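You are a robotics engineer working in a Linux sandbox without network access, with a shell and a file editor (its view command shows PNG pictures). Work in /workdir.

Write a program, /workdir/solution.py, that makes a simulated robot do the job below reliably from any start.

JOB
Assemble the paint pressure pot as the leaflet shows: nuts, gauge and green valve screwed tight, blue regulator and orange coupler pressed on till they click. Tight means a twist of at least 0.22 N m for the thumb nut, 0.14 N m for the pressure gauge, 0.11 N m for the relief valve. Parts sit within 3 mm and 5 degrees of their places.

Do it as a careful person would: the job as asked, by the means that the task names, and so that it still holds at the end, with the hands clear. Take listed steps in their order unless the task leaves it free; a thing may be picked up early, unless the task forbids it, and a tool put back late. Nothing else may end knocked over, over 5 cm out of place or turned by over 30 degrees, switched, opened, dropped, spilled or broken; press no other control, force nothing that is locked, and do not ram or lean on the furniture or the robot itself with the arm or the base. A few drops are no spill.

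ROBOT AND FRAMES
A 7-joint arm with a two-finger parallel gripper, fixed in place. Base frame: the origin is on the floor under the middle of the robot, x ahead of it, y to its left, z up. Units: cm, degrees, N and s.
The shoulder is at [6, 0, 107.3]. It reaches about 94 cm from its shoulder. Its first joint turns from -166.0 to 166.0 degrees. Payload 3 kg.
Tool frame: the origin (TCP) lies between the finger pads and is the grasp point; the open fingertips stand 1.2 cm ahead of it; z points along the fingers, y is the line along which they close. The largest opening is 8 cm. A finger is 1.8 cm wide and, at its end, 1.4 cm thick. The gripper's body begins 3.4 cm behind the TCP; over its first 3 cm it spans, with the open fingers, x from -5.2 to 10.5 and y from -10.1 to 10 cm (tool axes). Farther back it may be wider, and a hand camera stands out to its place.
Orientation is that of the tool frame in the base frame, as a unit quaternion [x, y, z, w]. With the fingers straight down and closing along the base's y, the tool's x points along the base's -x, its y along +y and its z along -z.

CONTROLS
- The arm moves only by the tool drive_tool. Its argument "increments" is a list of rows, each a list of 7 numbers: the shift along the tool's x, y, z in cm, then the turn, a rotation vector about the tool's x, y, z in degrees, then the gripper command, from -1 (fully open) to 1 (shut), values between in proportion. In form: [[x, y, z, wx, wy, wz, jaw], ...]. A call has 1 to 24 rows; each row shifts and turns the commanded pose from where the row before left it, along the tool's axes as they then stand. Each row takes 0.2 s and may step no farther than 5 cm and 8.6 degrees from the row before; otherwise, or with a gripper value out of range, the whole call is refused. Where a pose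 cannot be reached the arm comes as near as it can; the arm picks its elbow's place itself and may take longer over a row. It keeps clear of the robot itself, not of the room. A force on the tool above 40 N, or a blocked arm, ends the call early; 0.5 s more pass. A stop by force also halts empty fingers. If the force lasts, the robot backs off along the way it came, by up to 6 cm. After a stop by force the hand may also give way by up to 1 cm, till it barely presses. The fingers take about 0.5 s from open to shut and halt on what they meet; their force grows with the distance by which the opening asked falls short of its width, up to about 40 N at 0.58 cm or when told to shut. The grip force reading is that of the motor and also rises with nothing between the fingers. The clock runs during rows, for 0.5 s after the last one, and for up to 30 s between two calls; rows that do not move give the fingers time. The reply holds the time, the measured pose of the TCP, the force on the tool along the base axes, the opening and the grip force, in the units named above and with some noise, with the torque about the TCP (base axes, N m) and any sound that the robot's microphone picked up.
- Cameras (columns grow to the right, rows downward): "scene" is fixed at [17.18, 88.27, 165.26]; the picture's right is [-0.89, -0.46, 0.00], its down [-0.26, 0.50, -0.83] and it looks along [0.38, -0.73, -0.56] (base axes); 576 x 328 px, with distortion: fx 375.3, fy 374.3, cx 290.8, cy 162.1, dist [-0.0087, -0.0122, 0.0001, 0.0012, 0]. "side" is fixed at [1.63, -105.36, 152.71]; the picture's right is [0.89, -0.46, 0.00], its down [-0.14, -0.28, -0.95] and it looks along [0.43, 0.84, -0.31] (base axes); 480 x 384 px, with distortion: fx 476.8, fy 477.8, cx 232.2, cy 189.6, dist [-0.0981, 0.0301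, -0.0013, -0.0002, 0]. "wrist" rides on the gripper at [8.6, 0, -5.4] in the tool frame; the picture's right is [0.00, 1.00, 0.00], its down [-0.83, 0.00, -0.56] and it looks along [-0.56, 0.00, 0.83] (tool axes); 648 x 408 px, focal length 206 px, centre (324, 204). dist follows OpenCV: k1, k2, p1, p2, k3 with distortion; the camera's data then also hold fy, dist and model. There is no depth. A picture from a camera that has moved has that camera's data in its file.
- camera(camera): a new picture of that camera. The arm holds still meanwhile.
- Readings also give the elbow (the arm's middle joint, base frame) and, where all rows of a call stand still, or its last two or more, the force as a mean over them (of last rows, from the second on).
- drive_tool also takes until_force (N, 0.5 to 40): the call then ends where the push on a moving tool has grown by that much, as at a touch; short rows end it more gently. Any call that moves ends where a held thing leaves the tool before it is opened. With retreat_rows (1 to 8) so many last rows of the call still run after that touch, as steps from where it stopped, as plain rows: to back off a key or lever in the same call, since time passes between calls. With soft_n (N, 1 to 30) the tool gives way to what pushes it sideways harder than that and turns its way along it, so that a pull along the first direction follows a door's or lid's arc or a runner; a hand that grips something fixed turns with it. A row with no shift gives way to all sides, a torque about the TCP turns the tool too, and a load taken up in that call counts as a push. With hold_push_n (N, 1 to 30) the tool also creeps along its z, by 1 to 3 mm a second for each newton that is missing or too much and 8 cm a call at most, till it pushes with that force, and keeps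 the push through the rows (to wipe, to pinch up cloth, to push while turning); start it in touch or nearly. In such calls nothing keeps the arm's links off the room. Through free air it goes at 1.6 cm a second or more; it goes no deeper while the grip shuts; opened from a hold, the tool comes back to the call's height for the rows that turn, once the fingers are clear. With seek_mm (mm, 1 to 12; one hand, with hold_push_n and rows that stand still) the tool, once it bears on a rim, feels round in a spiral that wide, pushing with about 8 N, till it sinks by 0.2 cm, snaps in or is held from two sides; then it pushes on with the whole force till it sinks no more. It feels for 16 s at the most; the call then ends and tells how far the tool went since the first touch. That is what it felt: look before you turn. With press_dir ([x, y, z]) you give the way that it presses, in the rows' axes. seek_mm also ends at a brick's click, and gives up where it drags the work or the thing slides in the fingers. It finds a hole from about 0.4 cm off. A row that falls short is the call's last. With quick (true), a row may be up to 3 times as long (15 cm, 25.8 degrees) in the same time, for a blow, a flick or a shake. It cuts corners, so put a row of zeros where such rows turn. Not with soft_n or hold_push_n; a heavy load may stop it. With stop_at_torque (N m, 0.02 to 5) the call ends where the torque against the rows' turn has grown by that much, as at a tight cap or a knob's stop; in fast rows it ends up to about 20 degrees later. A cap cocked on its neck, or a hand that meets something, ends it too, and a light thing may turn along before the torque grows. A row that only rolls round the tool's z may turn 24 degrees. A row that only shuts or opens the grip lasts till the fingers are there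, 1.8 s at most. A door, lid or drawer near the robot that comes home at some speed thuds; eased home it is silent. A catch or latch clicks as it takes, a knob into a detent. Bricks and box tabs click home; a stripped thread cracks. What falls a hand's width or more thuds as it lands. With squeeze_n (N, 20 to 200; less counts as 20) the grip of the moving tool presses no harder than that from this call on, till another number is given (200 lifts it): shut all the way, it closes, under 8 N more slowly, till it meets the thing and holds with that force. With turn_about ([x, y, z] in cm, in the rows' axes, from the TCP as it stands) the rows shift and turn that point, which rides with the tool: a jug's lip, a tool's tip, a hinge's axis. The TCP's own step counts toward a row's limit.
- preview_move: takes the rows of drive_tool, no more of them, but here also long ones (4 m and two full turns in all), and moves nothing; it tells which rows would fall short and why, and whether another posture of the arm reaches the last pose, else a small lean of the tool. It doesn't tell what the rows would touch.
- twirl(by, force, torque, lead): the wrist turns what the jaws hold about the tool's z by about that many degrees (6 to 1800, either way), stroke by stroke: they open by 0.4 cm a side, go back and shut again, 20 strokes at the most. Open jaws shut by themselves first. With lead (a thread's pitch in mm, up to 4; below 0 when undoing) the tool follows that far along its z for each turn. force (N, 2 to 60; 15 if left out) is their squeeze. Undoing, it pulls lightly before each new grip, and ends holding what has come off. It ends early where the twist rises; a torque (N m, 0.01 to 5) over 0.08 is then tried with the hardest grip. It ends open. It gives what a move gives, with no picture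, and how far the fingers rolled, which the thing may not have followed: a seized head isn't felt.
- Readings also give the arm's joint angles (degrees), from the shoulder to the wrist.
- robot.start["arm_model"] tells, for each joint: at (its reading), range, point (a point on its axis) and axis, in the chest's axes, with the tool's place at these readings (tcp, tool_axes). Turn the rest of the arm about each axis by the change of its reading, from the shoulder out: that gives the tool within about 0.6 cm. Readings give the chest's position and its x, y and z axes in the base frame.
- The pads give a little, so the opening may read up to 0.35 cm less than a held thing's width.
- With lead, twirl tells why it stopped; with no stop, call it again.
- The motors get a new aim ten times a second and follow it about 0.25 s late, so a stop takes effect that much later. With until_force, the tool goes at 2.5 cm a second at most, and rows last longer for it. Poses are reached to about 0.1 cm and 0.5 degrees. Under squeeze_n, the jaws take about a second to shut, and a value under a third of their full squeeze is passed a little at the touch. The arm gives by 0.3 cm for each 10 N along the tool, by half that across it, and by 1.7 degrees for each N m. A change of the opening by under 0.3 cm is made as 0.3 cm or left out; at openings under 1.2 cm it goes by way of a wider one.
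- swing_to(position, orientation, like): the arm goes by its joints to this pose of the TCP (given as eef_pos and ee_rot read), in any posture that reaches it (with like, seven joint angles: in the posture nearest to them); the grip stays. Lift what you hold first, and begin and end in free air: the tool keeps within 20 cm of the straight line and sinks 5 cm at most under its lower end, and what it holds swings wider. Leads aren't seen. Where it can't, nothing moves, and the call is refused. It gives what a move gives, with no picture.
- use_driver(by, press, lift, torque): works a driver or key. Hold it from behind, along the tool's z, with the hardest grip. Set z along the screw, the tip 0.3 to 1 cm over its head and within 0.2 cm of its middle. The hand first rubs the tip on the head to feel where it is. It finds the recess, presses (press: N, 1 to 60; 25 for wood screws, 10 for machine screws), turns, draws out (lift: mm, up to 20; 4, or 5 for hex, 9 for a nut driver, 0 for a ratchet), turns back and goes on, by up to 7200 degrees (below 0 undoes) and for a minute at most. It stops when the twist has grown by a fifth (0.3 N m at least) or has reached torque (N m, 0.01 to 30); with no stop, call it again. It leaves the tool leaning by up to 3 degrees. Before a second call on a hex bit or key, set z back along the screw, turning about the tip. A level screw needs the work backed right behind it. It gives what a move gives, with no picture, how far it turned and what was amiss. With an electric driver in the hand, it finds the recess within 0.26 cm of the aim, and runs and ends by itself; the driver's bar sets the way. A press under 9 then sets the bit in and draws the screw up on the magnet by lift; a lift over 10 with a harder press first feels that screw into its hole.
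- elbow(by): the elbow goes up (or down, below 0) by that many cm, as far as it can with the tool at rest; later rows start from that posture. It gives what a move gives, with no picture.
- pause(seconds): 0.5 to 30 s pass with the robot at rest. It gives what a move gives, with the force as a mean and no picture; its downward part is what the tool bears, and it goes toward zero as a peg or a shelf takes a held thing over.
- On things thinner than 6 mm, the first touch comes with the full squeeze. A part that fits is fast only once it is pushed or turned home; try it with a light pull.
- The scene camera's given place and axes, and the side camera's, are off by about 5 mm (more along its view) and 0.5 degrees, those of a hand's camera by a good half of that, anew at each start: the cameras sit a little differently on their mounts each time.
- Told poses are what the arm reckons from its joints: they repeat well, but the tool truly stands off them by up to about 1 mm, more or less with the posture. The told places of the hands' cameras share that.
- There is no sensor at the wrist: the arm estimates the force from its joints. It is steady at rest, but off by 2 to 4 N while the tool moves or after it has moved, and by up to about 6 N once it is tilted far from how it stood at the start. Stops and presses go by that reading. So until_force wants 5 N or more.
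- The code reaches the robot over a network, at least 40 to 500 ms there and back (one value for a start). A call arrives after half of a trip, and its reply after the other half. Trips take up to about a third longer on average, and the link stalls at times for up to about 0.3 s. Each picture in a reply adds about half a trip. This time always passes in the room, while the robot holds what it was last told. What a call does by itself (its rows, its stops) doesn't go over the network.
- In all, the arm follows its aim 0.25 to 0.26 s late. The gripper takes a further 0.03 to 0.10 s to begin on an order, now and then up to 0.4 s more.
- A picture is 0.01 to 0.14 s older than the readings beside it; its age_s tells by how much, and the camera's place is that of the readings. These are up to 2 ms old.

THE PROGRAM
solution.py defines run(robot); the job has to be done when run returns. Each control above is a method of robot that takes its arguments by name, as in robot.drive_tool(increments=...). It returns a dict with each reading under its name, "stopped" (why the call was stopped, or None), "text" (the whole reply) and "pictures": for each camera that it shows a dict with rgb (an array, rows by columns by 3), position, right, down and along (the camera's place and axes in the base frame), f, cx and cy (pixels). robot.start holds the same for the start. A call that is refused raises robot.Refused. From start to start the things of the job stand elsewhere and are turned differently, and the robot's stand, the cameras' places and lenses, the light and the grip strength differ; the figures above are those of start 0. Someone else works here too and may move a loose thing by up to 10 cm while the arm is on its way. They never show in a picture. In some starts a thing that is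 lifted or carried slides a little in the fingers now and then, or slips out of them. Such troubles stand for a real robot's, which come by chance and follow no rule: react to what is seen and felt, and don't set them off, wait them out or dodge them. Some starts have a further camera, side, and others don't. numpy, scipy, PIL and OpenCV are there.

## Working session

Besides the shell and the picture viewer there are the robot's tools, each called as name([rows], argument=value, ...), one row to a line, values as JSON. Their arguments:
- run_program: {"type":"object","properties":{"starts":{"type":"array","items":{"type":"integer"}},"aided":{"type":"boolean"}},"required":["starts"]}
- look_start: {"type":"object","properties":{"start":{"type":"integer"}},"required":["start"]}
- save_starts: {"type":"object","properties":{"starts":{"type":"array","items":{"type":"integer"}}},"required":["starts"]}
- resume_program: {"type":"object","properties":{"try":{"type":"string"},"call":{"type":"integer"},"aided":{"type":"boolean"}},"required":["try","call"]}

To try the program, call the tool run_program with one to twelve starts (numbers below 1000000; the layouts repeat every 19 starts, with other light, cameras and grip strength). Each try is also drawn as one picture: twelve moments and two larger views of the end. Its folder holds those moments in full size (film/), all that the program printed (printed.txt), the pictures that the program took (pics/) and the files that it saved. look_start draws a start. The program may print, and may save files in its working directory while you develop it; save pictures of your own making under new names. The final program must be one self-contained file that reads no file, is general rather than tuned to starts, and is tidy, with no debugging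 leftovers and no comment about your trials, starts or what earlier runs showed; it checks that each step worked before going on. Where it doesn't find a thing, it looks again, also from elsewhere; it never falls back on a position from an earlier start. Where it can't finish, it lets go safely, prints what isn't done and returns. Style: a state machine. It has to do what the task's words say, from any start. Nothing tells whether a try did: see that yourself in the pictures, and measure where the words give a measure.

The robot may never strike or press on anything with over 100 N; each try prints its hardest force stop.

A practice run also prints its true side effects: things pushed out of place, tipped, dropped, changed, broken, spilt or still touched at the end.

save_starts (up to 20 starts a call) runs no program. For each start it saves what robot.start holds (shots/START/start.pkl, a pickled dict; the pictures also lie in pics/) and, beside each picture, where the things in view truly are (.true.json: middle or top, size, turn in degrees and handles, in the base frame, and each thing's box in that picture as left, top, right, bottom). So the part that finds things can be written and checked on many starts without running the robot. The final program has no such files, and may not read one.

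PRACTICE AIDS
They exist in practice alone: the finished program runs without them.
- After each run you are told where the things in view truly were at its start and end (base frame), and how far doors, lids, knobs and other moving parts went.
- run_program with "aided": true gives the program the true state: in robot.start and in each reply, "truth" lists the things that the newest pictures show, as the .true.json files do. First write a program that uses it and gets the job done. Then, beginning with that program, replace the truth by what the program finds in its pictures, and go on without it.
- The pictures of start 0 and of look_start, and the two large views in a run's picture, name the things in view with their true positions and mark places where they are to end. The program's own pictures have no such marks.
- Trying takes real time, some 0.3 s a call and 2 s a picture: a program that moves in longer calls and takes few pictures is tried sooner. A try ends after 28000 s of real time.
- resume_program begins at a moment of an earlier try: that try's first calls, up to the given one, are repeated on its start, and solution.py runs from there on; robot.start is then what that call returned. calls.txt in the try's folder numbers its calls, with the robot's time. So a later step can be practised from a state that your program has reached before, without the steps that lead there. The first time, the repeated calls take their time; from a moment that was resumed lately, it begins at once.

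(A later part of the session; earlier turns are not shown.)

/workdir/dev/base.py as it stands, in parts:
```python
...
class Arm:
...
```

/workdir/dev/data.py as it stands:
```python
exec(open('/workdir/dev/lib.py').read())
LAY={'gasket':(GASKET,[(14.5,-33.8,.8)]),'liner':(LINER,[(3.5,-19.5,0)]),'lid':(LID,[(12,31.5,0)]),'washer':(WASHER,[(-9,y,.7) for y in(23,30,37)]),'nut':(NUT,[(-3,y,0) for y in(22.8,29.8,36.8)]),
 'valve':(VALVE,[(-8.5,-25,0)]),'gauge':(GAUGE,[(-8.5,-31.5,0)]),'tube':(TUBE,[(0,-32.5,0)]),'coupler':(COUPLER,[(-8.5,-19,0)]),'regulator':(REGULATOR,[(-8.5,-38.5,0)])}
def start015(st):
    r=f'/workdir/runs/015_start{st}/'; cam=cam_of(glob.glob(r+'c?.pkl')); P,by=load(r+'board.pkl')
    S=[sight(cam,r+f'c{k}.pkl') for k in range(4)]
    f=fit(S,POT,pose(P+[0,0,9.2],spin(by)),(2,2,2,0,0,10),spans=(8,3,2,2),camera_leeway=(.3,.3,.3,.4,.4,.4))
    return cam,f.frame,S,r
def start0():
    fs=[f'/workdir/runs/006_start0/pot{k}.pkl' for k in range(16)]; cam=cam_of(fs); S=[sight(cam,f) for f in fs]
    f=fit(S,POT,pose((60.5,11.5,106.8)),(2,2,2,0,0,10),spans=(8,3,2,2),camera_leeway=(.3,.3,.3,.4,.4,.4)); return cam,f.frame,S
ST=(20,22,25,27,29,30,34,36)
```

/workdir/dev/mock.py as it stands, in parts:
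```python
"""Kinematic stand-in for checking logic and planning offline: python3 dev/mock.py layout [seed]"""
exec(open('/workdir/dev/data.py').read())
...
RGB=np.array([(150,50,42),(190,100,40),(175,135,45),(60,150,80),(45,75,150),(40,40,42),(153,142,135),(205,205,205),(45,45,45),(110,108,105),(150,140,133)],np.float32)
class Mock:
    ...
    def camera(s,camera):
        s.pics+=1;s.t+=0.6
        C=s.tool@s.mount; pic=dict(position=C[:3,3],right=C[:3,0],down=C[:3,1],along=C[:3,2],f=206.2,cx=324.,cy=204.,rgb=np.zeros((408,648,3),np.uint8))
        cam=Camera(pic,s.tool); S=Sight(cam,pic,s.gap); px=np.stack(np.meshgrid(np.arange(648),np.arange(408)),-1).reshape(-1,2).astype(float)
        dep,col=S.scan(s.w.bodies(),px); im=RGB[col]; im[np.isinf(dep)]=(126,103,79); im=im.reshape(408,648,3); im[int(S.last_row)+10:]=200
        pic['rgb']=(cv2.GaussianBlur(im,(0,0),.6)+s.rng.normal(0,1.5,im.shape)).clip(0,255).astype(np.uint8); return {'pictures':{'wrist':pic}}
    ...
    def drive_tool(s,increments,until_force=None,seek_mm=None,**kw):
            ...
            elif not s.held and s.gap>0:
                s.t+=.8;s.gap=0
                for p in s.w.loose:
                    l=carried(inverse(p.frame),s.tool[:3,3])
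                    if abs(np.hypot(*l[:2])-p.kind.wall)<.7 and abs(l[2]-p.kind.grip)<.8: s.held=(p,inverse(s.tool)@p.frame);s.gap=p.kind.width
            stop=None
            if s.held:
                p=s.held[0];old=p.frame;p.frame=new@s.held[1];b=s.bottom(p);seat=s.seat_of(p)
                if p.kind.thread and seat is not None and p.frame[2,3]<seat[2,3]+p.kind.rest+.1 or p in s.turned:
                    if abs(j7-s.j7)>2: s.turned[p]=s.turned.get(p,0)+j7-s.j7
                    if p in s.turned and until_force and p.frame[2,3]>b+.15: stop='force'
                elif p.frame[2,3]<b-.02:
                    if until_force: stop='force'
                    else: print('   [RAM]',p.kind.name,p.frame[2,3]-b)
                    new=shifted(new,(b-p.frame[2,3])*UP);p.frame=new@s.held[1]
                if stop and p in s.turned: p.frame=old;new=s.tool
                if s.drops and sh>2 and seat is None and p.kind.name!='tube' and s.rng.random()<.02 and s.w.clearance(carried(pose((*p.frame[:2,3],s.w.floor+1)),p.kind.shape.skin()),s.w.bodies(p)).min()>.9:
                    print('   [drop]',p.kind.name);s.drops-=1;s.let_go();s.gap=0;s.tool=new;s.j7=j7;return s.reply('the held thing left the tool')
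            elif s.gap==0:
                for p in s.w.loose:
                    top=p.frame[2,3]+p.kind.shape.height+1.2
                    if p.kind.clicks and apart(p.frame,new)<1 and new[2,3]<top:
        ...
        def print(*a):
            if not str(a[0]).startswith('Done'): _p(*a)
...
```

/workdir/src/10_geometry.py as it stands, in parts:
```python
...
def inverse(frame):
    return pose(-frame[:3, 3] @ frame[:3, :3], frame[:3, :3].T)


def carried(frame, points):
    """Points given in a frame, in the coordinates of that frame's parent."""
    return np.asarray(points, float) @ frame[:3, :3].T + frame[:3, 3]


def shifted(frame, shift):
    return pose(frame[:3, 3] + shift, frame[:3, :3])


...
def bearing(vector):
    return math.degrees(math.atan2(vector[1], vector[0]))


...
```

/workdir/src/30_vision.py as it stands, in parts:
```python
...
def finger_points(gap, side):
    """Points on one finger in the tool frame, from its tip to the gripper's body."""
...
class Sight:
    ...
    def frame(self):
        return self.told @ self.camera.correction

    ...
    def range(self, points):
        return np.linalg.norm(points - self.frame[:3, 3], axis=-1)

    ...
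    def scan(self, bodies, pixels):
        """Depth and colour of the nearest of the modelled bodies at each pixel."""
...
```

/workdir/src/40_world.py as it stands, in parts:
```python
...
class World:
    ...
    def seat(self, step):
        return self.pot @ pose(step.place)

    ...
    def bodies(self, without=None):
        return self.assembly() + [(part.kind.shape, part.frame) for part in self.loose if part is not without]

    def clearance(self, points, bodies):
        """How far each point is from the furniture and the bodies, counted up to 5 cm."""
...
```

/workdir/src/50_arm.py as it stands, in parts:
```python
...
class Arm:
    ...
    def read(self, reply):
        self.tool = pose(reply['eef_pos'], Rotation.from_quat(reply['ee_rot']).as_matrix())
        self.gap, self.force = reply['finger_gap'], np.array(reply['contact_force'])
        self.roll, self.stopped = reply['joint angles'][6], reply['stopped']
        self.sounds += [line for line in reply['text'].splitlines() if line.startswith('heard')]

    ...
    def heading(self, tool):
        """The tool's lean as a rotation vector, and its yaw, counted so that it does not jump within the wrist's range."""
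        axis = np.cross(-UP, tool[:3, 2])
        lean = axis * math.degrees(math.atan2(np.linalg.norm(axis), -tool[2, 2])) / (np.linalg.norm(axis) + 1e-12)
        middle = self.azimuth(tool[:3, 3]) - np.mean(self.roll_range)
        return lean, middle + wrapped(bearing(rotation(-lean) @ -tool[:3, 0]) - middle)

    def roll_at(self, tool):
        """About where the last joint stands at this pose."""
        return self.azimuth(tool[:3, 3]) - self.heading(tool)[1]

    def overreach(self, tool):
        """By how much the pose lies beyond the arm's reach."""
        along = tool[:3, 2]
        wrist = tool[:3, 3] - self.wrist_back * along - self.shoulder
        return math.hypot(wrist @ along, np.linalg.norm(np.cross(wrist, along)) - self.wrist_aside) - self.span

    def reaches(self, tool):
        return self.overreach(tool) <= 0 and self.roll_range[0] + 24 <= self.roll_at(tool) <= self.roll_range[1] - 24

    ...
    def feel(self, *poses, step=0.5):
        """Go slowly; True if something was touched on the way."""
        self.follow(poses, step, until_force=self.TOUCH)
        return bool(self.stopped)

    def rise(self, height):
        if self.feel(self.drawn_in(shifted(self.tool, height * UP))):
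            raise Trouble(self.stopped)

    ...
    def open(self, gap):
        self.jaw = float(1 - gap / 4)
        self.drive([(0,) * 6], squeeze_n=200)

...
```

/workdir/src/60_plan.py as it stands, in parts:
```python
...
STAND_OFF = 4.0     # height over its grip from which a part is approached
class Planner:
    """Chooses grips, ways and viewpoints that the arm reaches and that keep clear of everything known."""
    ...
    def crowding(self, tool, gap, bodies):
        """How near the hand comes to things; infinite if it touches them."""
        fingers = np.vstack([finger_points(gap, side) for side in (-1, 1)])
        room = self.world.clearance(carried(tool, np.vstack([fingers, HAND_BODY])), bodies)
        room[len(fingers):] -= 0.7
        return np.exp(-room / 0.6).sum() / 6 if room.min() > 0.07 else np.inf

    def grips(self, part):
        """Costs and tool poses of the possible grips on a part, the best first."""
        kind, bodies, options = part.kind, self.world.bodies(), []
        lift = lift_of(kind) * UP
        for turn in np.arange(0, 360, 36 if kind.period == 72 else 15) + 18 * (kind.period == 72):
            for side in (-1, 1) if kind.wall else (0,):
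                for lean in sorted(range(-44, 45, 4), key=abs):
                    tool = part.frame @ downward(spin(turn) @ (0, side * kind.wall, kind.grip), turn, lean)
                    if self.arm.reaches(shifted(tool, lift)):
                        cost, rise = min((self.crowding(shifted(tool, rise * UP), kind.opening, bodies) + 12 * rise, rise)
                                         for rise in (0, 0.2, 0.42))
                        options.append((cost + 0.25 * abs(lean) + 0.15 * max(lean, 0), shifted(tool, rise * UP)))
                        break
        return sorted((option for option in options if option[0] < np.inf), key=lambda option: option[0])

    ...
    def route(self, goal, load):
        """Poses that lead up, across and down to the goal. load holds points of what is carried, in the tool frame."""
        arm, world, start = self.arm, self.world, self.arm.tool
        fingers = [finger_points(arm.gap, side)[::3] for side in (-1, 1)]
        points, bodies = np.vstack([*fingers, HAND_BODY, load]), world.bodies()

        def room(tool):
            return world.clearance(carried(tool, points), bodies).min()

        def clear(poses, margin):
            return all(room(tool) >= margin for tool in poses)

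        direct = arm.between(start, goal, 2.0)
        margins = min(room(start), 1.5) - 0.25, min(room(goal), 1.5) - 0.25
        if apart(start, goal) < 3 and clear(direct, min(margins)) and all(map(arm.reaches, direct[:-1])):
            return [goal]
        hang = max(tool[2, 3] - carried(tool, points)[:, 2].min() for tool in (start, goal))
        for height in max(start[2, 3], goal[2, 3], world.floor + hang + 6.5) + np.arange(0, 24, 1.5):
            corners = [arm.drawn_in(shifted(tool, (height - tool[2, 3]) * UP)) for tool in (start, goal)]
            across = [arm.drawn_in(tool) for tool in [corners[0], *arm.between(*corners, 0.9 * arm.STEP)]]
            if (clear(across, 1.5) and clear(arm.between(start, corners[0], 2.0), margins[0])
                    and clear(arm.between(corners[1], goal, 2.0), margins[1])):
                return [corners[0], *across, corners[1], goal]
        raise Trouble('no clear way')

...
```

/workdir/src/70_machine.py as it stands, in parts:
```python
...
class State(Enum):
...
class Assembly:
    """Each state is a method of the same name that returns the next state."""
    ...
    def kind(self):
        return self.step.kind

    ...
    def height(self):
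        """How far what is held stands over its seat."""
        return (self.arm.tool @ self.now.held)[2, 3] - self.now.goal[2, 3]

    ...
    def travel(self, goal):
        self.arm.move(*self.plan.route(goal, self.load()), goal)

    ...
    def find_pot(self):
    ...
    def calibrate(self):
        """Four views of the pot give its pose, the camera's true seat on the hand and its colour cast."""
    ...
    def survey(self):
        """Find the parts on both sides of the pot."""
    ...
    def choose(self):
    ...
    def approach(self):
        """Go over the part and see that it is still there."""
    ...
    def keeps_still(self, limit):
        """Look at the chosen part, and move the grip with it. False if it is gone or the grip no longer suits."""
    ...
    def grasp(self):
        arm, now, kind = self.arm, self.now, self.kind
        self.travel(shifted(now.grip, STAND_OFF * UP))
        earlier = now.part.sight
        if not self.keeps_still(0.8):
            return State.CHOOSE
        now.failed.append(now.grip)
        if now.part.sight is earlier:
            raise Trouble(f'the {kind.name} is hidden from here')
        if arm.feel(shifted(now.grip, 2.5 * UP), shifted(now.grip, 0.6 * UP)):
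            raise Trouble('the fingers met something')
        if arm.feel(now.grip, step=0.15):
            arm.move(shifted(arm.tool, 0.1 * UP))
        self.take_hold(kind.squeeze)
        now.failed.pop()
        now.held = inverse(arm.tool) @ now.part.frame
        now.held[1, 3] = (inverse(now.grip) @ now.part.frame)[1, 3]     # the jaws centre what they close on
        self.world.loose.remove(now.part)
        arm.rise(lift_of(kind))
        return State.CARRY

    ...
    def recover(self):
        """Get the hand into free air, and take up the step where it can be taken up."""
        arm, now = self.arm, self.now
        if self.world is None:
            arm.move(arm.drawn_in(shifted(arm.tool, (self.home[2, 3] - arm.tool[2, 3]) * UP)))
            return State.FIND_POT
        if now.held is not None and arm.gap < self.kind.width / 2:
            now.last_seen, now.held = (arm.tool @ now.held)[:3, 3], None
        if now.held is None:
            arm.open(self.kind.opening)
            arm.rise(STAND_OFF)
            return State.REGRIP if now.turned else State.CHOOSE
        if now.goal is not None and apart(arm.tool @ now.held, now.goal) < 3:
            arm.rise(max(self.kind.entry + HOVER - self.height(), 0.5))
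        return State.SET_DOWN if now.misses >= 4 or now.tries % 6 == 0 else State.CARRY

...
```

```bash
cd /workdir && python3 - <<'E'
s=open('dev/mock.py').read()
s=s.replace("if p.kind.thread and seat is not None and p.frame[2,3]<seat[2,3]+p.kind.rest+.1 or p in s.turned:","if p.kind.thread and seat is not None and p.frame[2,3]<seat[2,3]+p.kind.rest+.1 and abs(j7-s.j7)>2 or p in s.turned:")
open('dev/mock.py','w').write(s)
s=open('src/70_machine.py').read()
s=s.replace('''            arm.rise(max(self.kind.entry + HOVER - self.height(), 0.5))
''','''            if arm.feel(shifted(arm.tool, max(self.kind.entry + HOVER - self.height(), 0.5) * UP)):
                now.held, now.turned = None, 90.0 * bool(self.kind.thread)      # the pot holds it fast
                return State.RECOVER
''')
open('src/70_machine.py','w').write(s)
E
(timeout 560 python3 dev/mock.py 0,1,2,3,4,5,6,7,8 > /tmp/m1.txt 2>&1 &  timeout 560 python3 dev/mock.py 9,10,11,12,13,14,15,16,17,18 > /tmp/m2.txt 2>&1; wait); cat /tmp/m1.txt /tmp/m2.txt | uniq | cut -c1-200 | head -120
```

```text
== layout 0
   [RAM] nut -0.07999999995210771
   [RAM] nut -0.07999999925975487
   [RAM] nut -0.07999999962106585
   [RAM] valve -0.07999999962474647
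   [RAM] gauge -0.07999999963554671
The pot is assembled.
sim 948 calls 392 pics 67 real 53 off []
== layout 1
   [RAM] nut -0.07999999964282267
   [RAM] nut -0.07999999983331918
   [RAM] nut -0.0799999998675105
   [RAM] valve -0.079999999750612
   [RAM] gauge -0.07999999960229331
The pot is assembled.
sim 941 calls 392 pics 66 real 56 off []
== layout 2
   [NEAR] 0.13 [ 70.3 -22.6 103.7] 2.5 3.0
   [NEAR] -0.14 [ 70.3 -22.6 103.3] 0.4 3.0
   [NEAR] -0.14 [ 70.3 -22.6 103. ] 0.4 3.0
   [NEAR] -0.14 [ 70.3 -22.6 102.6] 0.4 3.0
   [NEAR] -0.14 [ 70.3 -22.6 102.2] 0.4 3.0
   [NEAR] -0.03 [ 70.3 -22.6 101.7] 0.5 3.0
   [NEAR] -0.44 [ 70.3 -22.6 101.3] 0.5 3.0
   [NEAR] -0.58 [ 70.3 -22.6 100.8] 0.5 3.0
   [NEAR] -0.14 [ 70.3 -22.6 100.3] 0.5 3.0
   [NEAR] -0.14 [ 70.3 -22.6 100.2] 0.1 3.0
   [NEAR] -0.14 [ 70.3 -22.6 100.1] 0.1 3.0
   [NEAR] -0.26 [ 70.3 -22.6  99.9] 0.1 3.0
   [NEAR] -0.38 [ 70.3 -22.6  99.8] 0.1 3.0
   [NEAR] -0.5 [ 70.3 -22.6  99.7] 0.1 3.0
   [NEAR] -0.5 [ 70.3 -22.6  99.7] 0.0 1.6
   [NEAR] -0.15 [ 70.3 -22.6 100.2] 0.5 1.6
   [NEAR] -0.5 [ 70.3 -22.6 100.7] 0.5 1.6
   [NEAR] -0.5 [ 70.3 -22.6 101.2] 0.5 1.6
   [NEAR] -0.0 [ 70.3 -22.6 101.7] 0.5 1.6
   [NEAR] -0.15 [ 70.3 -22.6 102.2] 0.5 1.6
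   [NEAR] -0.15 [ 70.3 -22.6 102.7] 0.5 1.6
   [NEAR] -0.15 [ 70.3 -22.6 103.2] 0.5 1.6
No liner is to be seen.
Not done: liner into the pot; lid on, red hole over the pin; washer 1 on its stud; washer 2 on its stud; washer 3 on its stud; thumb nut 1 screwed tight; thumb nut 2 screwed tight; thumb nut 3 screwed
sim 181 calls 51 pics 35 real 30 off []
== layout 3
No liner is to be seen.
Not done: liner into the pot; lid on, red hole over the pin; washer 1 on its stud; washer 2 on its stud; washer 3 on its stud; thumb nut 1 screwed tight; thumb nut 2 screwed tight; thumb nut 3 screwed
sim 184 calls 51 pics 35 real 25 off []
== layout 4
No liner is to be seen.
Not done: liner into the pot; lid on, red hole over the pin; washer 1 on its stud; washer 2 on its stud; washer 3 on its stud; thumb nut 1 screwed tight; thumb nut 2 screwed tight; thumb nut 3 screwed
sim 182 calls 50 pics 35 real 26 off []
== layout 5
   [RAM] nut -0.07999999971114846
   [RAM] nut -0.07999999974400396
   [RAM] nut -0.07999999998659746
   [RAM] valve -0.07999999981281292
   [RAM] gauge -0.07999999948869174
The pot is assembled.
sim 941 calls 391 pics 65 real 59 off []
== layout 6
   [NEAR] 0.13 [ 69.2  37.3 103.7] 2.5 3.0
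   [NEAR] -0.14 [ 69.2  37.3 103.3] 0.4 3.0
   [NEAR] -0.14 [ 69.2  37.3 103. ] 0.4 3.0
   [NEAR] -0.14 [ 69.2  37.3 102.6] 0.4 3.0
   [NEAR] -0.15 [ 69.2  37.3 102.2] 0.4 3.0
   [NEAR] -0.04 [ 69.2  37.3 101.7] 0.5 3.0
   [NEAR] -0.44 [ 69.2  37.3 101.3] 0.5 3.0
   [NEAR] -0.59 [ 69.2  37.3 100.8] 0.5 3.0
   [NEAR] -0.15 [ 69.2  37.3 100.3] 0.5 3.0
   [NEAR] -0.14 [ 69.2  37.3 100.2] 0.1 3.0
   [NEAR] -0.19 [ 69.2  37.3 100. ] 0.1 3.0
   [NEAR] -0.33 [69.2 37.3 99.9] 0.1 3.0
   [NEAR] -0.48 [69.2 37.3 99.7] 0.1 3.0
   [NEAR] -0.48 [69.2 37.3 99.7] 0.0 1.6
   [NEAR] -0.14 [ 69.2  37.3 100.2] 0.5 1.6
   [NEAR] -0.52 [ 69.2  37.3 100.7] 0.5 1.6
   [NEAR] -0.48 [ 69.2  37.3 101.2] 0.5 1.6
   [NEAR] -0.02 [ 69.2  37.3 101.7] 0.5 1.6
   [NEAR] -0.14 [ 69.2  37.3 102.2] 0.5 1.6
   [NEAR] -0.14 [ 69.2  37.3 102.7] 0.5 1.6
   [NEAR] -0.14 [ 69.2  37.3 103.2] 0.5 1.6
No liner is to be seen.
Not done: liner into the pot; lid on, red hole over the pin; washer 1 on its stud; washer 2 on its stud; washer 3 on its stud; thumb nut 1 screwed tight; thumb nut 2 screwed tight; thumb nut 3 screwed
sim 182 calls 50 pics 35 real 27 off []
== layout 7
APPROACH: there is no room to grip the washer
   [RAM] nut -0.07999999963263349
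   [RAM] nut -0.0799999996033165
   [RAM] nut -0.07999999964332005
   [RAM] valve -0.07999999997453244
   [RAM] gauge -0.07999999927380941
The pot is assembled.
sim 950 calls 394 pics 67 real 49 off []
== layout 8
   [RAM] nut -0.07999999982965278
   [RAM] nut -0.07999999956477666
   [RAM] nut -0.07999999944100011
   [RAM] valve -0.07999999961067772
   [RAM] gauge -0.07999999987298168
The pot is assembled.
sim 943 calls 392 pics 66 real 39 off []
== layout 9
GRASP: no clear way
Not done: gasket on the flange; liner into the pot; lid on, red hole over the pin; washer 1 on its stud; washer 2 on its stud; washer 3 on its stud; thumb nut 1 screwed tight; thumb nut 2 screwed tigh
sim 86 calls 36 pics 17 real 18 off []
== layout 10
   [RAM] nut -0.0799999992482725
   [RAM] nut -0.07999999965574034
   [RAM] nut -0.0799999999492087
   [RAM] valve -0.07999999990130391
   [RAM] gauge -0.07999999943984903
The pot is assembled.
sim 938 calls 391 pics 65 real 54 off []
== layout 11
GRASP: no clear way
Not done: gasket on the flange; liner into the pot; lid on, red hole over the pin; washer 1 on its stud; washer 2 on its stud; washer 3 on its stud; thumb nut 1 screwed tight; thumb nut 2 screwed tigh
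sim 92 calls 38 pics 18 real 19 off []
== layout 12
   [RAM] nut -0.07999999982374106
   [RAM] nut -0.07999999957594639
   [RAM] nut -0.07999999995554674
```

```bash
cd /workdir && python3 - <<'E'
s=open('dev/mock.py').read()
s=s.replace("im=RGB[col]; ","im=RGB[col]; L=[(p.kind.shape,p.frame) for p in s.w.loose if p.kind.name=='liner']; im[(col==SHADE)&(S.scan(L,px)[0]==dep)]=140; ")
s=s.replace("else: print('   [RAM]'","elif p.frame[2,3]<b-.1: print('   [RAM]'")
open('dev/mock.py','w').write(s)
E
cat > dev/mockall.sh <<'E'
cd /workdir; export OMP_NUM_THREADS=1 OPENBLAS_NUM_THREADS=1
timeout 570 python3 -u dev/mock.py ${2:-0,1,2,3,4,5,6,7,8} $1 > /tmp/m1.txt 2>&1 &
timeout 570 python3 -u dev/mock.py ${3:-9,10,11,12,13,14,15,16,17,18} $1 > /tmp/m2.txt 2>&1; wait
cat /tmp/m1.txt /tmp/m2.txt | awk '{k=$1 $2; if($1=="[NEAR]"){k=$1}; if(k!=p||$1=="=="){print}; p=k}' | cut -c1-150 | tr '\n' '|' | sed 's/|== /\n/g; s/The pot is assembled./OK/g'
E
bash dev/mockall.sh 0
```

```text
== layout 0|OK|sim 937 calls 389 pics 64 real 46 off []
layout 1|OK|sim 934 calls 390 pics 64 real 43 off []
layout 2|OK|sim 936 calls 390 pics 64 real 40 off []
layout 3|OK|sim 949 calls 392 pics 64 real 41 off []
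layout 4|OK|sim 935 calls 389 pics 64 real 40 off []
layout 5|OK|sim 935 calls 389 pics 64 real 40 off []
layout 6|   [NEAR] 0.8 [ 38.5  47.3 113.5] 3.4 2.1|OK|sim 941 calls 390 pics 64 real 37 off []
layout 7|OK|sim 934 calls 390 pics 64 real 43 off []
layout 8|GRASP: no clear way|Not done: gasket on the flange; liner into the pot; lid on, red hole over the pin; washer 1 on its stud; washer 2 on its stud; washer 3 on its stud; t|sim 81 calls 35 pics 16 real 13 off []
layout 9|GRASP: no clear way|Not done: gasket on the flange; liner into the pot; lid on, red hole over the pin; washer 1 on its stud; washer 2 on its stud; washer 3 on its stud; t|sim 83 calls 35 pics 16 real 14 off []
layout 10|OK|sim 935 calls 389 pics 64 real 43 off []
layout 11|GRASP: no clear way|Not done: gasket on the flange; liner into the pot; lid on, red hole over the pin; washer 1 on its stud; washer 2 on its stud; washer 3 on its stud; t|sim 84 calls 36 pics 16 real 12 off []
layout 12|GRASP: no clear way|Not done: gasket on the flange; liner into the pot; lid on, red hole over the pin; washer 1 on its stud; washer 2 on its stud; washer 3 on its stud; t|sim 86 calls 35 pics 16 real 14 off []
layout 13|GRASP: no clear way|Not done: gasket on the flange; liner into the pot; lid on, red hole over the pin; washer 1 on its stud; washer 2 on its stud; washer 3 on its stud; t|sim 82 calls 35 pics 16 real 11 off []
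layout 14|GRASP: no clear way|Not done: gasket on the flange; liner into the pot; lid on, red hole over the pin; washer 1 on its stud; washer 2 on its stud; washer 3 on its stud; t|sim 82 calls 35 pics 16 real 14 off []
layout 15|OK|sim 935 calls 390 pics 64 real 38 off []
layout 16|GRASP: no clear way|Not done: gasket on the flange; liner into the pot; lid on, red hole over the pin; washer 1 on its stud; washer 2 on its stud; washer 3 on its stud; t|sim 84 calls 35 pics 16 real 12 off []
layout 17|OK|sim 933 calls 390 pics 64 real 39 off []
layout 18|GRASP: no clear way|Not done: gasket on the flange; liner into the pot; lid on, red hole over the pin; washer 1 on its stud; washer 2 on its stud; washer 3 on its stud; t|sim 83 calls 35 pics 16 real 11 off []|
```

```bash
cd /workdir && cat > /tmp/dbg.py <<'E'
import sys
__name__='x'
exec(open('/workdir/dev/mock.py').read())
for st in (8,9,18):
    m=Mock(st); a=Arm(m); pl=Planner(a,m.w); p=m.w.loose[0]
    g=pl.grasp(p,STEPS[0],[]); print(carried(inverse(m.w.board),g[:3,3]),a.heading(g),bearing(m.w.board[:,0]))
    pts=np.vstack([HAND_BODY,finger_points(3,1),finger_points(3,-1)])
    for h in range(0,13):
        c=m.w.clearance(carried(shifted(g,h*UP),pts),m.w.bodies()); print(h,c.min().round(2),pts[c.argmin()],round(a.overreach(shifted(g,h*UP)),1),end=' | ')
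    print()
E
python3 /tmp/dbg.py
```

```text
[  8.698 -37.15    2.12 ] (array([ 0., -0.,  0.]), np.float64(-15.0)) 45.0
0 0.12 [-0.9  1.5  1.2] -10.4 | 1 0.8 [-0.9  1.5  1.2] -10.1 | 2 1.64 [-0.9  1.5  1.2] -9.9 | 3 1.78 [11.1  1.8 -4.4] -9.6 | 4 2.11 [11.1  1.8 -4.4] -9.4 | 5 2.5 [ 7.5 -1.8 -4.4] -9.1 | 6 2.47 [ 7.5 -1.8 -4.4] -8.8 | 7 2.48 [ 7.5 -1.8 -4.4] -8.5 | 8 2.78 [ 7.5 -1.8 -4.4] -8.1 | 9 3.35 [ 7.5 -1.8 -4.4] -7.8 | 10 3.88 [ 7.5 -1.8 -4.4] -7.4 | 11 4.53 [ 7.5 -1.8 -4.4] -7.1 | 12 5.0 [ -2.  -10.1  -3.4] -6.7 | 
[  8.698 -37.15    2.12 ] (array([ 0., -0.,  0.]), np.float64(-15.0)) 45.0
0 0.12 [-0.9  1.5  1.2] -18.7 | 1 0.8 [0.9 1.5 1.2] -18.5 | 2 1.64 [0.9 1.5 1.2] -18.2 | 3 1.78 [11.1  1.8 -4.4] -17.9 | 4 2.11 [11.1  1.8 -4.4] -17.6 | 5 2.5 [ 7.5 -1.8 -4.4] -17.3 | 6 2.47 [ 7.5 -1.8 -4.4] -16.9 | 7 2.48 [ 7.5 -1.8 -4.4] -16.5 | 8 2.78 [ 7.5 -1.8 -4.4] -16.2 | 9 3.35 [ 7.5 -1.8 -4.4] -15.8 | 10 3.88 [ 7.5 -1.8 -4.4] -15.4 | 11 4.53 [ 7.5 -1.8 -4.4] -14.9 | 12 5.0 [ -2.  -10.1  -3.4] -14.5 | 
[  8.698 -37.15    2.12 ] (array([ 0., -0.,  0.]), np.float64(-15.0)) 45.0
0 0.12 [-0.9  1.5  1.2] -12.1 | 1 0.8 [0.9 1.5 1.2] -11.8 | 2 1.64 [0.9 1.5 1.2] -11.6 | 3 1.78 [11.1  1.8 -4.4] -11.3 | 4 2.11 [11.1  1.8 -4.4] -11.0 | 5 2.5 [ 7.5 -1.8 -4.4] -10.7 | 6 2.47 [ 7.5 -1.8 -4.4] -10.4 | 7 2.48 [ 7.5 -1.8 -4.4] -10.1 | 8 2.78 [ 7.5 -1.8 -4.4] -9.8 | 9 3.35 [ 7.5 -1.8 -4.4] -9.4 | 10 3.88 [ 7.5 -1.8 -4.4] -9.0 | 11 4.53 [ 7.5 -1.8 -4.4] -8.7 | 12 5.0 [ -2.  -10.1  -3.4] -8.3 | 
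```

```bash
cd /workdir && cat > /tmp/dbg.py <<'E'
import sys
__name__='x'
exec(open('/workdir/dev/mock.py').read())
m=Mock(8); A=Assembly(m); A.find_pot(); A.calibrate(); A.survey(); A.choose(); print(A.approach())
for p in A.world.loose: print(p.kind.name,carried(inverse(A.world.board),p.frame[:3,3]),round(p.support,2))
g=A.now.grip;a=A.arm; print(carried(inverse(m.w.board),g[:3,3]),a.heading(g),a.roll_at(g))
pts=np.vstack([HAND_BODY,finger_points(3,1),finger_points(3,-1)])
for h in range(0,13):
    c=A.world.clearance(carried(shifted(g,h*UP),pts),A.world.bodies()); print(h,c.min().round(2),pts[c.argmin()],a.reaches(shifted(g,h*UP)),end=' | ')
E
python3 /tmp/dbg.py
```

```text
State.GRASP
lid [11.987 31.501  0.   ] 0.96
nut [-2.992 22.796  0.   ] 1.0
nut [-2.995 29.804  0.   ] 1.0
nut [-2.985 36.8    0.   ] 1.0
washer [-8.986 22.993  0.7  ] 1.0
washer [-8.978 30.004  0.7  ] 1.0
washer [-8.967 37.     0.7  ] 1.0
gasket [ 14.479 -33.81    0.8  ] 1.0
liner [  3.485 -19.503   0.   ] 1.0
regulator [ -8.51  -38.519   0.   ] 0.96
gauge [ -8.512 -31.506   0.   ] 1.0
valve [ -8.504 -25.011   0.   ] 1.0
coupler [ -8.504 -19.02    0.   ] 1.0
tube [ -0.019 -32.493   0.   ] 1.0
[ 11.149 -39.605   2.11 ] (array([ 0., -0.,  0.]), np.float64(15.027679601847709)) 1.4954683213104545
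0 0.12 [-0.3 -1.5  1.2] True | 1 0.8 [0.9 1.5 1.2] True | 2 1.14 [11.1  0.  -8. ] True | 3 1.14 [11.1  0.  -8. ] True | 4 1.44 [11.1  0.  -8. ] True | 5 1.21 [11.1  0.  -4.4] True | 6 1.14 [11.1  0.  -4.4] True | 7 1.18 [11.1  0.  -4.4] True | 8 1.71 [11.1  0.  -4.4] True | 9 2.23 [11.1  0.  -4.4] True | 10 2.9 [11.1  0.  -4.4] True | 11 3.72 [11.1  0.  -4.4] True | 12 4.61 [11.1  0.  -4.4] True | 
```

```bash
cd /workdir && python3 - <<'E'
s=open('src/60_plan.py').read()
s=s.replace('''        room[len(fingers):] -= 0.7
        return np.exp(-room / 0.6).sum() / 6 if room.min() > 0.07 else np.inf
''','''        at_fingers, at_body = room[:len(fingers)], room[len(fingers):].min()
        if at_fingers.min() < 0.07 or at_body < 0.8:
            return np.inf
        return np.exp(-at_fingers / 0.6).sum() / 6 + 10 * math.exp(-at_body / 1.2)
''')
s=s.replace('''                        options.append((cost + 0.25''','''                        cost += max(self.crowding(shifted(tool, over * UP), kind.opening, bodies) for over in (3, 6))
                        options.append((cost + 0.25''')
s=s.replace("margins = min(room(start), 1.5) - 0.25, min(room(goal), 1.5) - 0.25","margins = [min(room(tool) - 0.25, 0.6) for tool in (start, goal)]")
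s=s.replace("kind.opening, bodies) + 12 * rise, rise)","kind.opening, bodies) + 20 * rise, rise)")
open('src/60_plan.py','w').write(s)
s=open('src/70_machine.py').read()
s=s.replace('''        self.travel(shifted(now.grip, STAND_OFF * UP))
        earlier = now.part.sight
        if not self.keeps_still(0.8):
            return State.CHOOSE
        now.failed.append(now.grip)
''','''        now.failed.append(now.grip)
        self.travel(shifted(now.grip, STAND_OFF * UP))
        earlier = now.part.sight
        if not self.keeps_still(0.8):
            return State.CHOOSE
''')
open('src/70_machine.py','w').write(s)
E
bash dev/mockall.sh 1
```

```text
== layout 0|   [moved] nut|APPROACH: there is no room to grip the nut|   [moved] valve|APPROACH: there is no room to grip the nut|Not done: thumb nut 3 screwed tight; green relief valve screwed tight; pressure gauge screwed tight; pickup tube through the lid; orange coupler click|sim 589 calls 236 pics 51 real 34 off []
layout 1|   [moved] nut|APPROACH: there is no room to grip the nut|GRASP: the nut is hidden from here|   [moved] regulator|Not done: thumb nut 3 screwed tight; green relief valve screwed tight; pressure gauge screwed tight; pickup tube through the lid; orange coupler click|sim 587 calls 243 pics 59 real 44 off []
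layout 2|   [drop] nut|CARRY: the held thing left the tool|GRASP: force|INSERT: the nut met something over its seat|   [drop] valve|CARRY: the held thing left the tool|   [moved] coupler|APPROACH: there is no room to grip the coupler|Not done: orange coupler clicked on; blue regulator clicked on|sim 956 calls 386 pics 72 real 50 off []
layout 3|   [drop] nut|CARRY: the held thing left the tool|GRASP: force|INSERT: the nut met something over its seat|   [moved] coupler|APPROACH: there is no room to grip the coupler|   [moved] coupler|APPROACH: there is no room to grip the coupler|OK|sim 998 calls 412 pics 71 real 47 off []
layout 4|   [moved] nut|   [drop] washer|CARRY: the held thing left the tool|   [drop] nut|CARRY: the held thing left the tool|   [moved] nut|GRASP: force|INSERT: the nut met something over its seat|OK|sim 993 calls 414 pics 74 real 53 off []
layout 5|   [drop] nut|CARRY: the held thing left the tool|GRASP: the nut is hidden from here|   [NEAR] 0.79 [ 52.5   6.8 104.3] 2.5 4.5|GRASP: the nut is hidden from here|   [NEAR] 0.76 [ 52.5   6.8 104.3] 2.5 4.5|GRASP: the nut is hidden from here|   [NEAR] 0.79 [ 52.5   6.8 104.3] 2.5 4.5|GRASP: the nut is hidden from here|Not done: thumb nut 3 screwed tight; green relief valve screwed tight; pressure gauge screwed tight; pickup tube through the lid; orange coupler click|sim 587 calls 244 pics 58 real 37 off []
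layout 6|   [moved] nut|   [drop] valve|CARRY: the held thing left the tool|   [drop] gauge|CARRY: the held thing left the tool|OK|sim 999 calls 413 pics 70 real 49 off []
layout 7|   [moved] nut|APPROACH: there is no room to grip the nut|GRASP: the nut is hidden from here|   [moved] regulator|Not done: thumb nut 3 screwed tight; green relief valve screwed tight; pressure gauge screwed tight; pickup tube through the lid; orange coupler click|sim 585 calls 244 pics 59 real 37 off []
layout 8|   [moved] nut|   [drop] regulator|CARRY: the held thing left the tool|OK|sim 971 calls 402 pics 69 real 46 off []
layout 9|   [drop] nut|CARRY: the held thing left the tool|GRASP: the nut is hidden from here|Not done: thumb nut 3 screwed tight; green relief valve screwed tight; pressure gauge screwed tight; pickup tube through the lid; orange coupler click|sim 582 calls 243 pics 58 real 38 off []
layout 10|   [drop] nut|CARRY: the held thing left the tool|GRASP: the nut is hidden from here|   [moved] coupler|Not done: thumb nut 3 screwed tight; green relief valve screwed tight; pressure gauge screwed tight; pickup tube through the lid; orange coupler click|sim 592 calls 245 pics 58 real 41 off []
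layout 11|   [drop] nut|CARRY: the held thing left the tool|GRASP: the nut is hidden from here|   [moved] coupler|Not done: thumb nut 3 screwed tight; green relief valve screwed tight; pressure gauge screwed tight; pickup tube through the lid; orange coupler click|sim 588 calls 245 pics 58 real 38 off []
layout 12|   [moved] nut|   [drop] nut|CARRY: the held thing left the tool|GRASP: force|INSERT: the nut met something over its seat|OK|sim 959 calls 399 pics 68 real 42 off []
layout 13|   [moved] coupler|APPROACH: there is no room to grip the coupler|Not done: orange coupler clicked on; blue regulator clicked on|sim 915 calls 366 pics 65 real 44 off []
layout 14|   [moved] nut|GRASP: the nut is hidden from here|Not done: thumb nut 3 screwed tight; green relief valve screwed tight; pressure gauge screwed tight; pickup tube through the lid; orange coupler click|sim 562 calls 234 pics 56 real 37 off []
layout 15|   [moved] nut|   [drop] valve|CARRY: the held thing left the tool|APPROACH: there is no room to grip the valve|Not done: green relief valve screwed tight; pressure gauge screwed tight; pickup tube through the lid; orange coupler clicked on; blue regulator click|sim 708 calls 288 pics 54 real 36 off []
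layout 16|   [drop] nut|CARRY: the held thing left the tool|GRASP: the nut is hidden from here|   [moved] coupler|Not done: thumb nut 3 screwed tight; green relief valve screwed tight; pressure gauge screwed tight; pickup tube through the lid; orange coupler click|sim 592 calls 245 pics 58 real 39 off []
layout 17|   [moved] nut|APPROACH: there is no room to grip the nut|   [moved] coupler|GRASP: the nut is hidden from here|Not done: thumb nut 3 screwed tight; green relief valve screwed tight; pressure gauge screwed tight; pickup tube through the lid; orange coupler click|sim 589 calls 244 pics 59 real 41 off []
layout 18|   [moved] nut|   [drop] valve|CARRY: the held thing left the tool|APPROACH: there is no room to grip the valve|Not done: green relief valve screwed tight; pressure gauge screwed tight; pickup tube through the lid; orange coupler clicked on; blue regulator click|sim 702 calls 287 pics 54 real 35 off []|
```

```bash
cd /workdir; ls; wc -l src/*.py
```

```text
dev
pics
runs
shots
solution.py
src
start0
v
  183 src/10_geometry.py
  113 src/20_shapes.py
  278 src/30_vision.py
  145 src/40_world.py
  123 src/50_arm.py
  140 src/60_plan.py
  517 src/70_machine.py
 1499 total
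```

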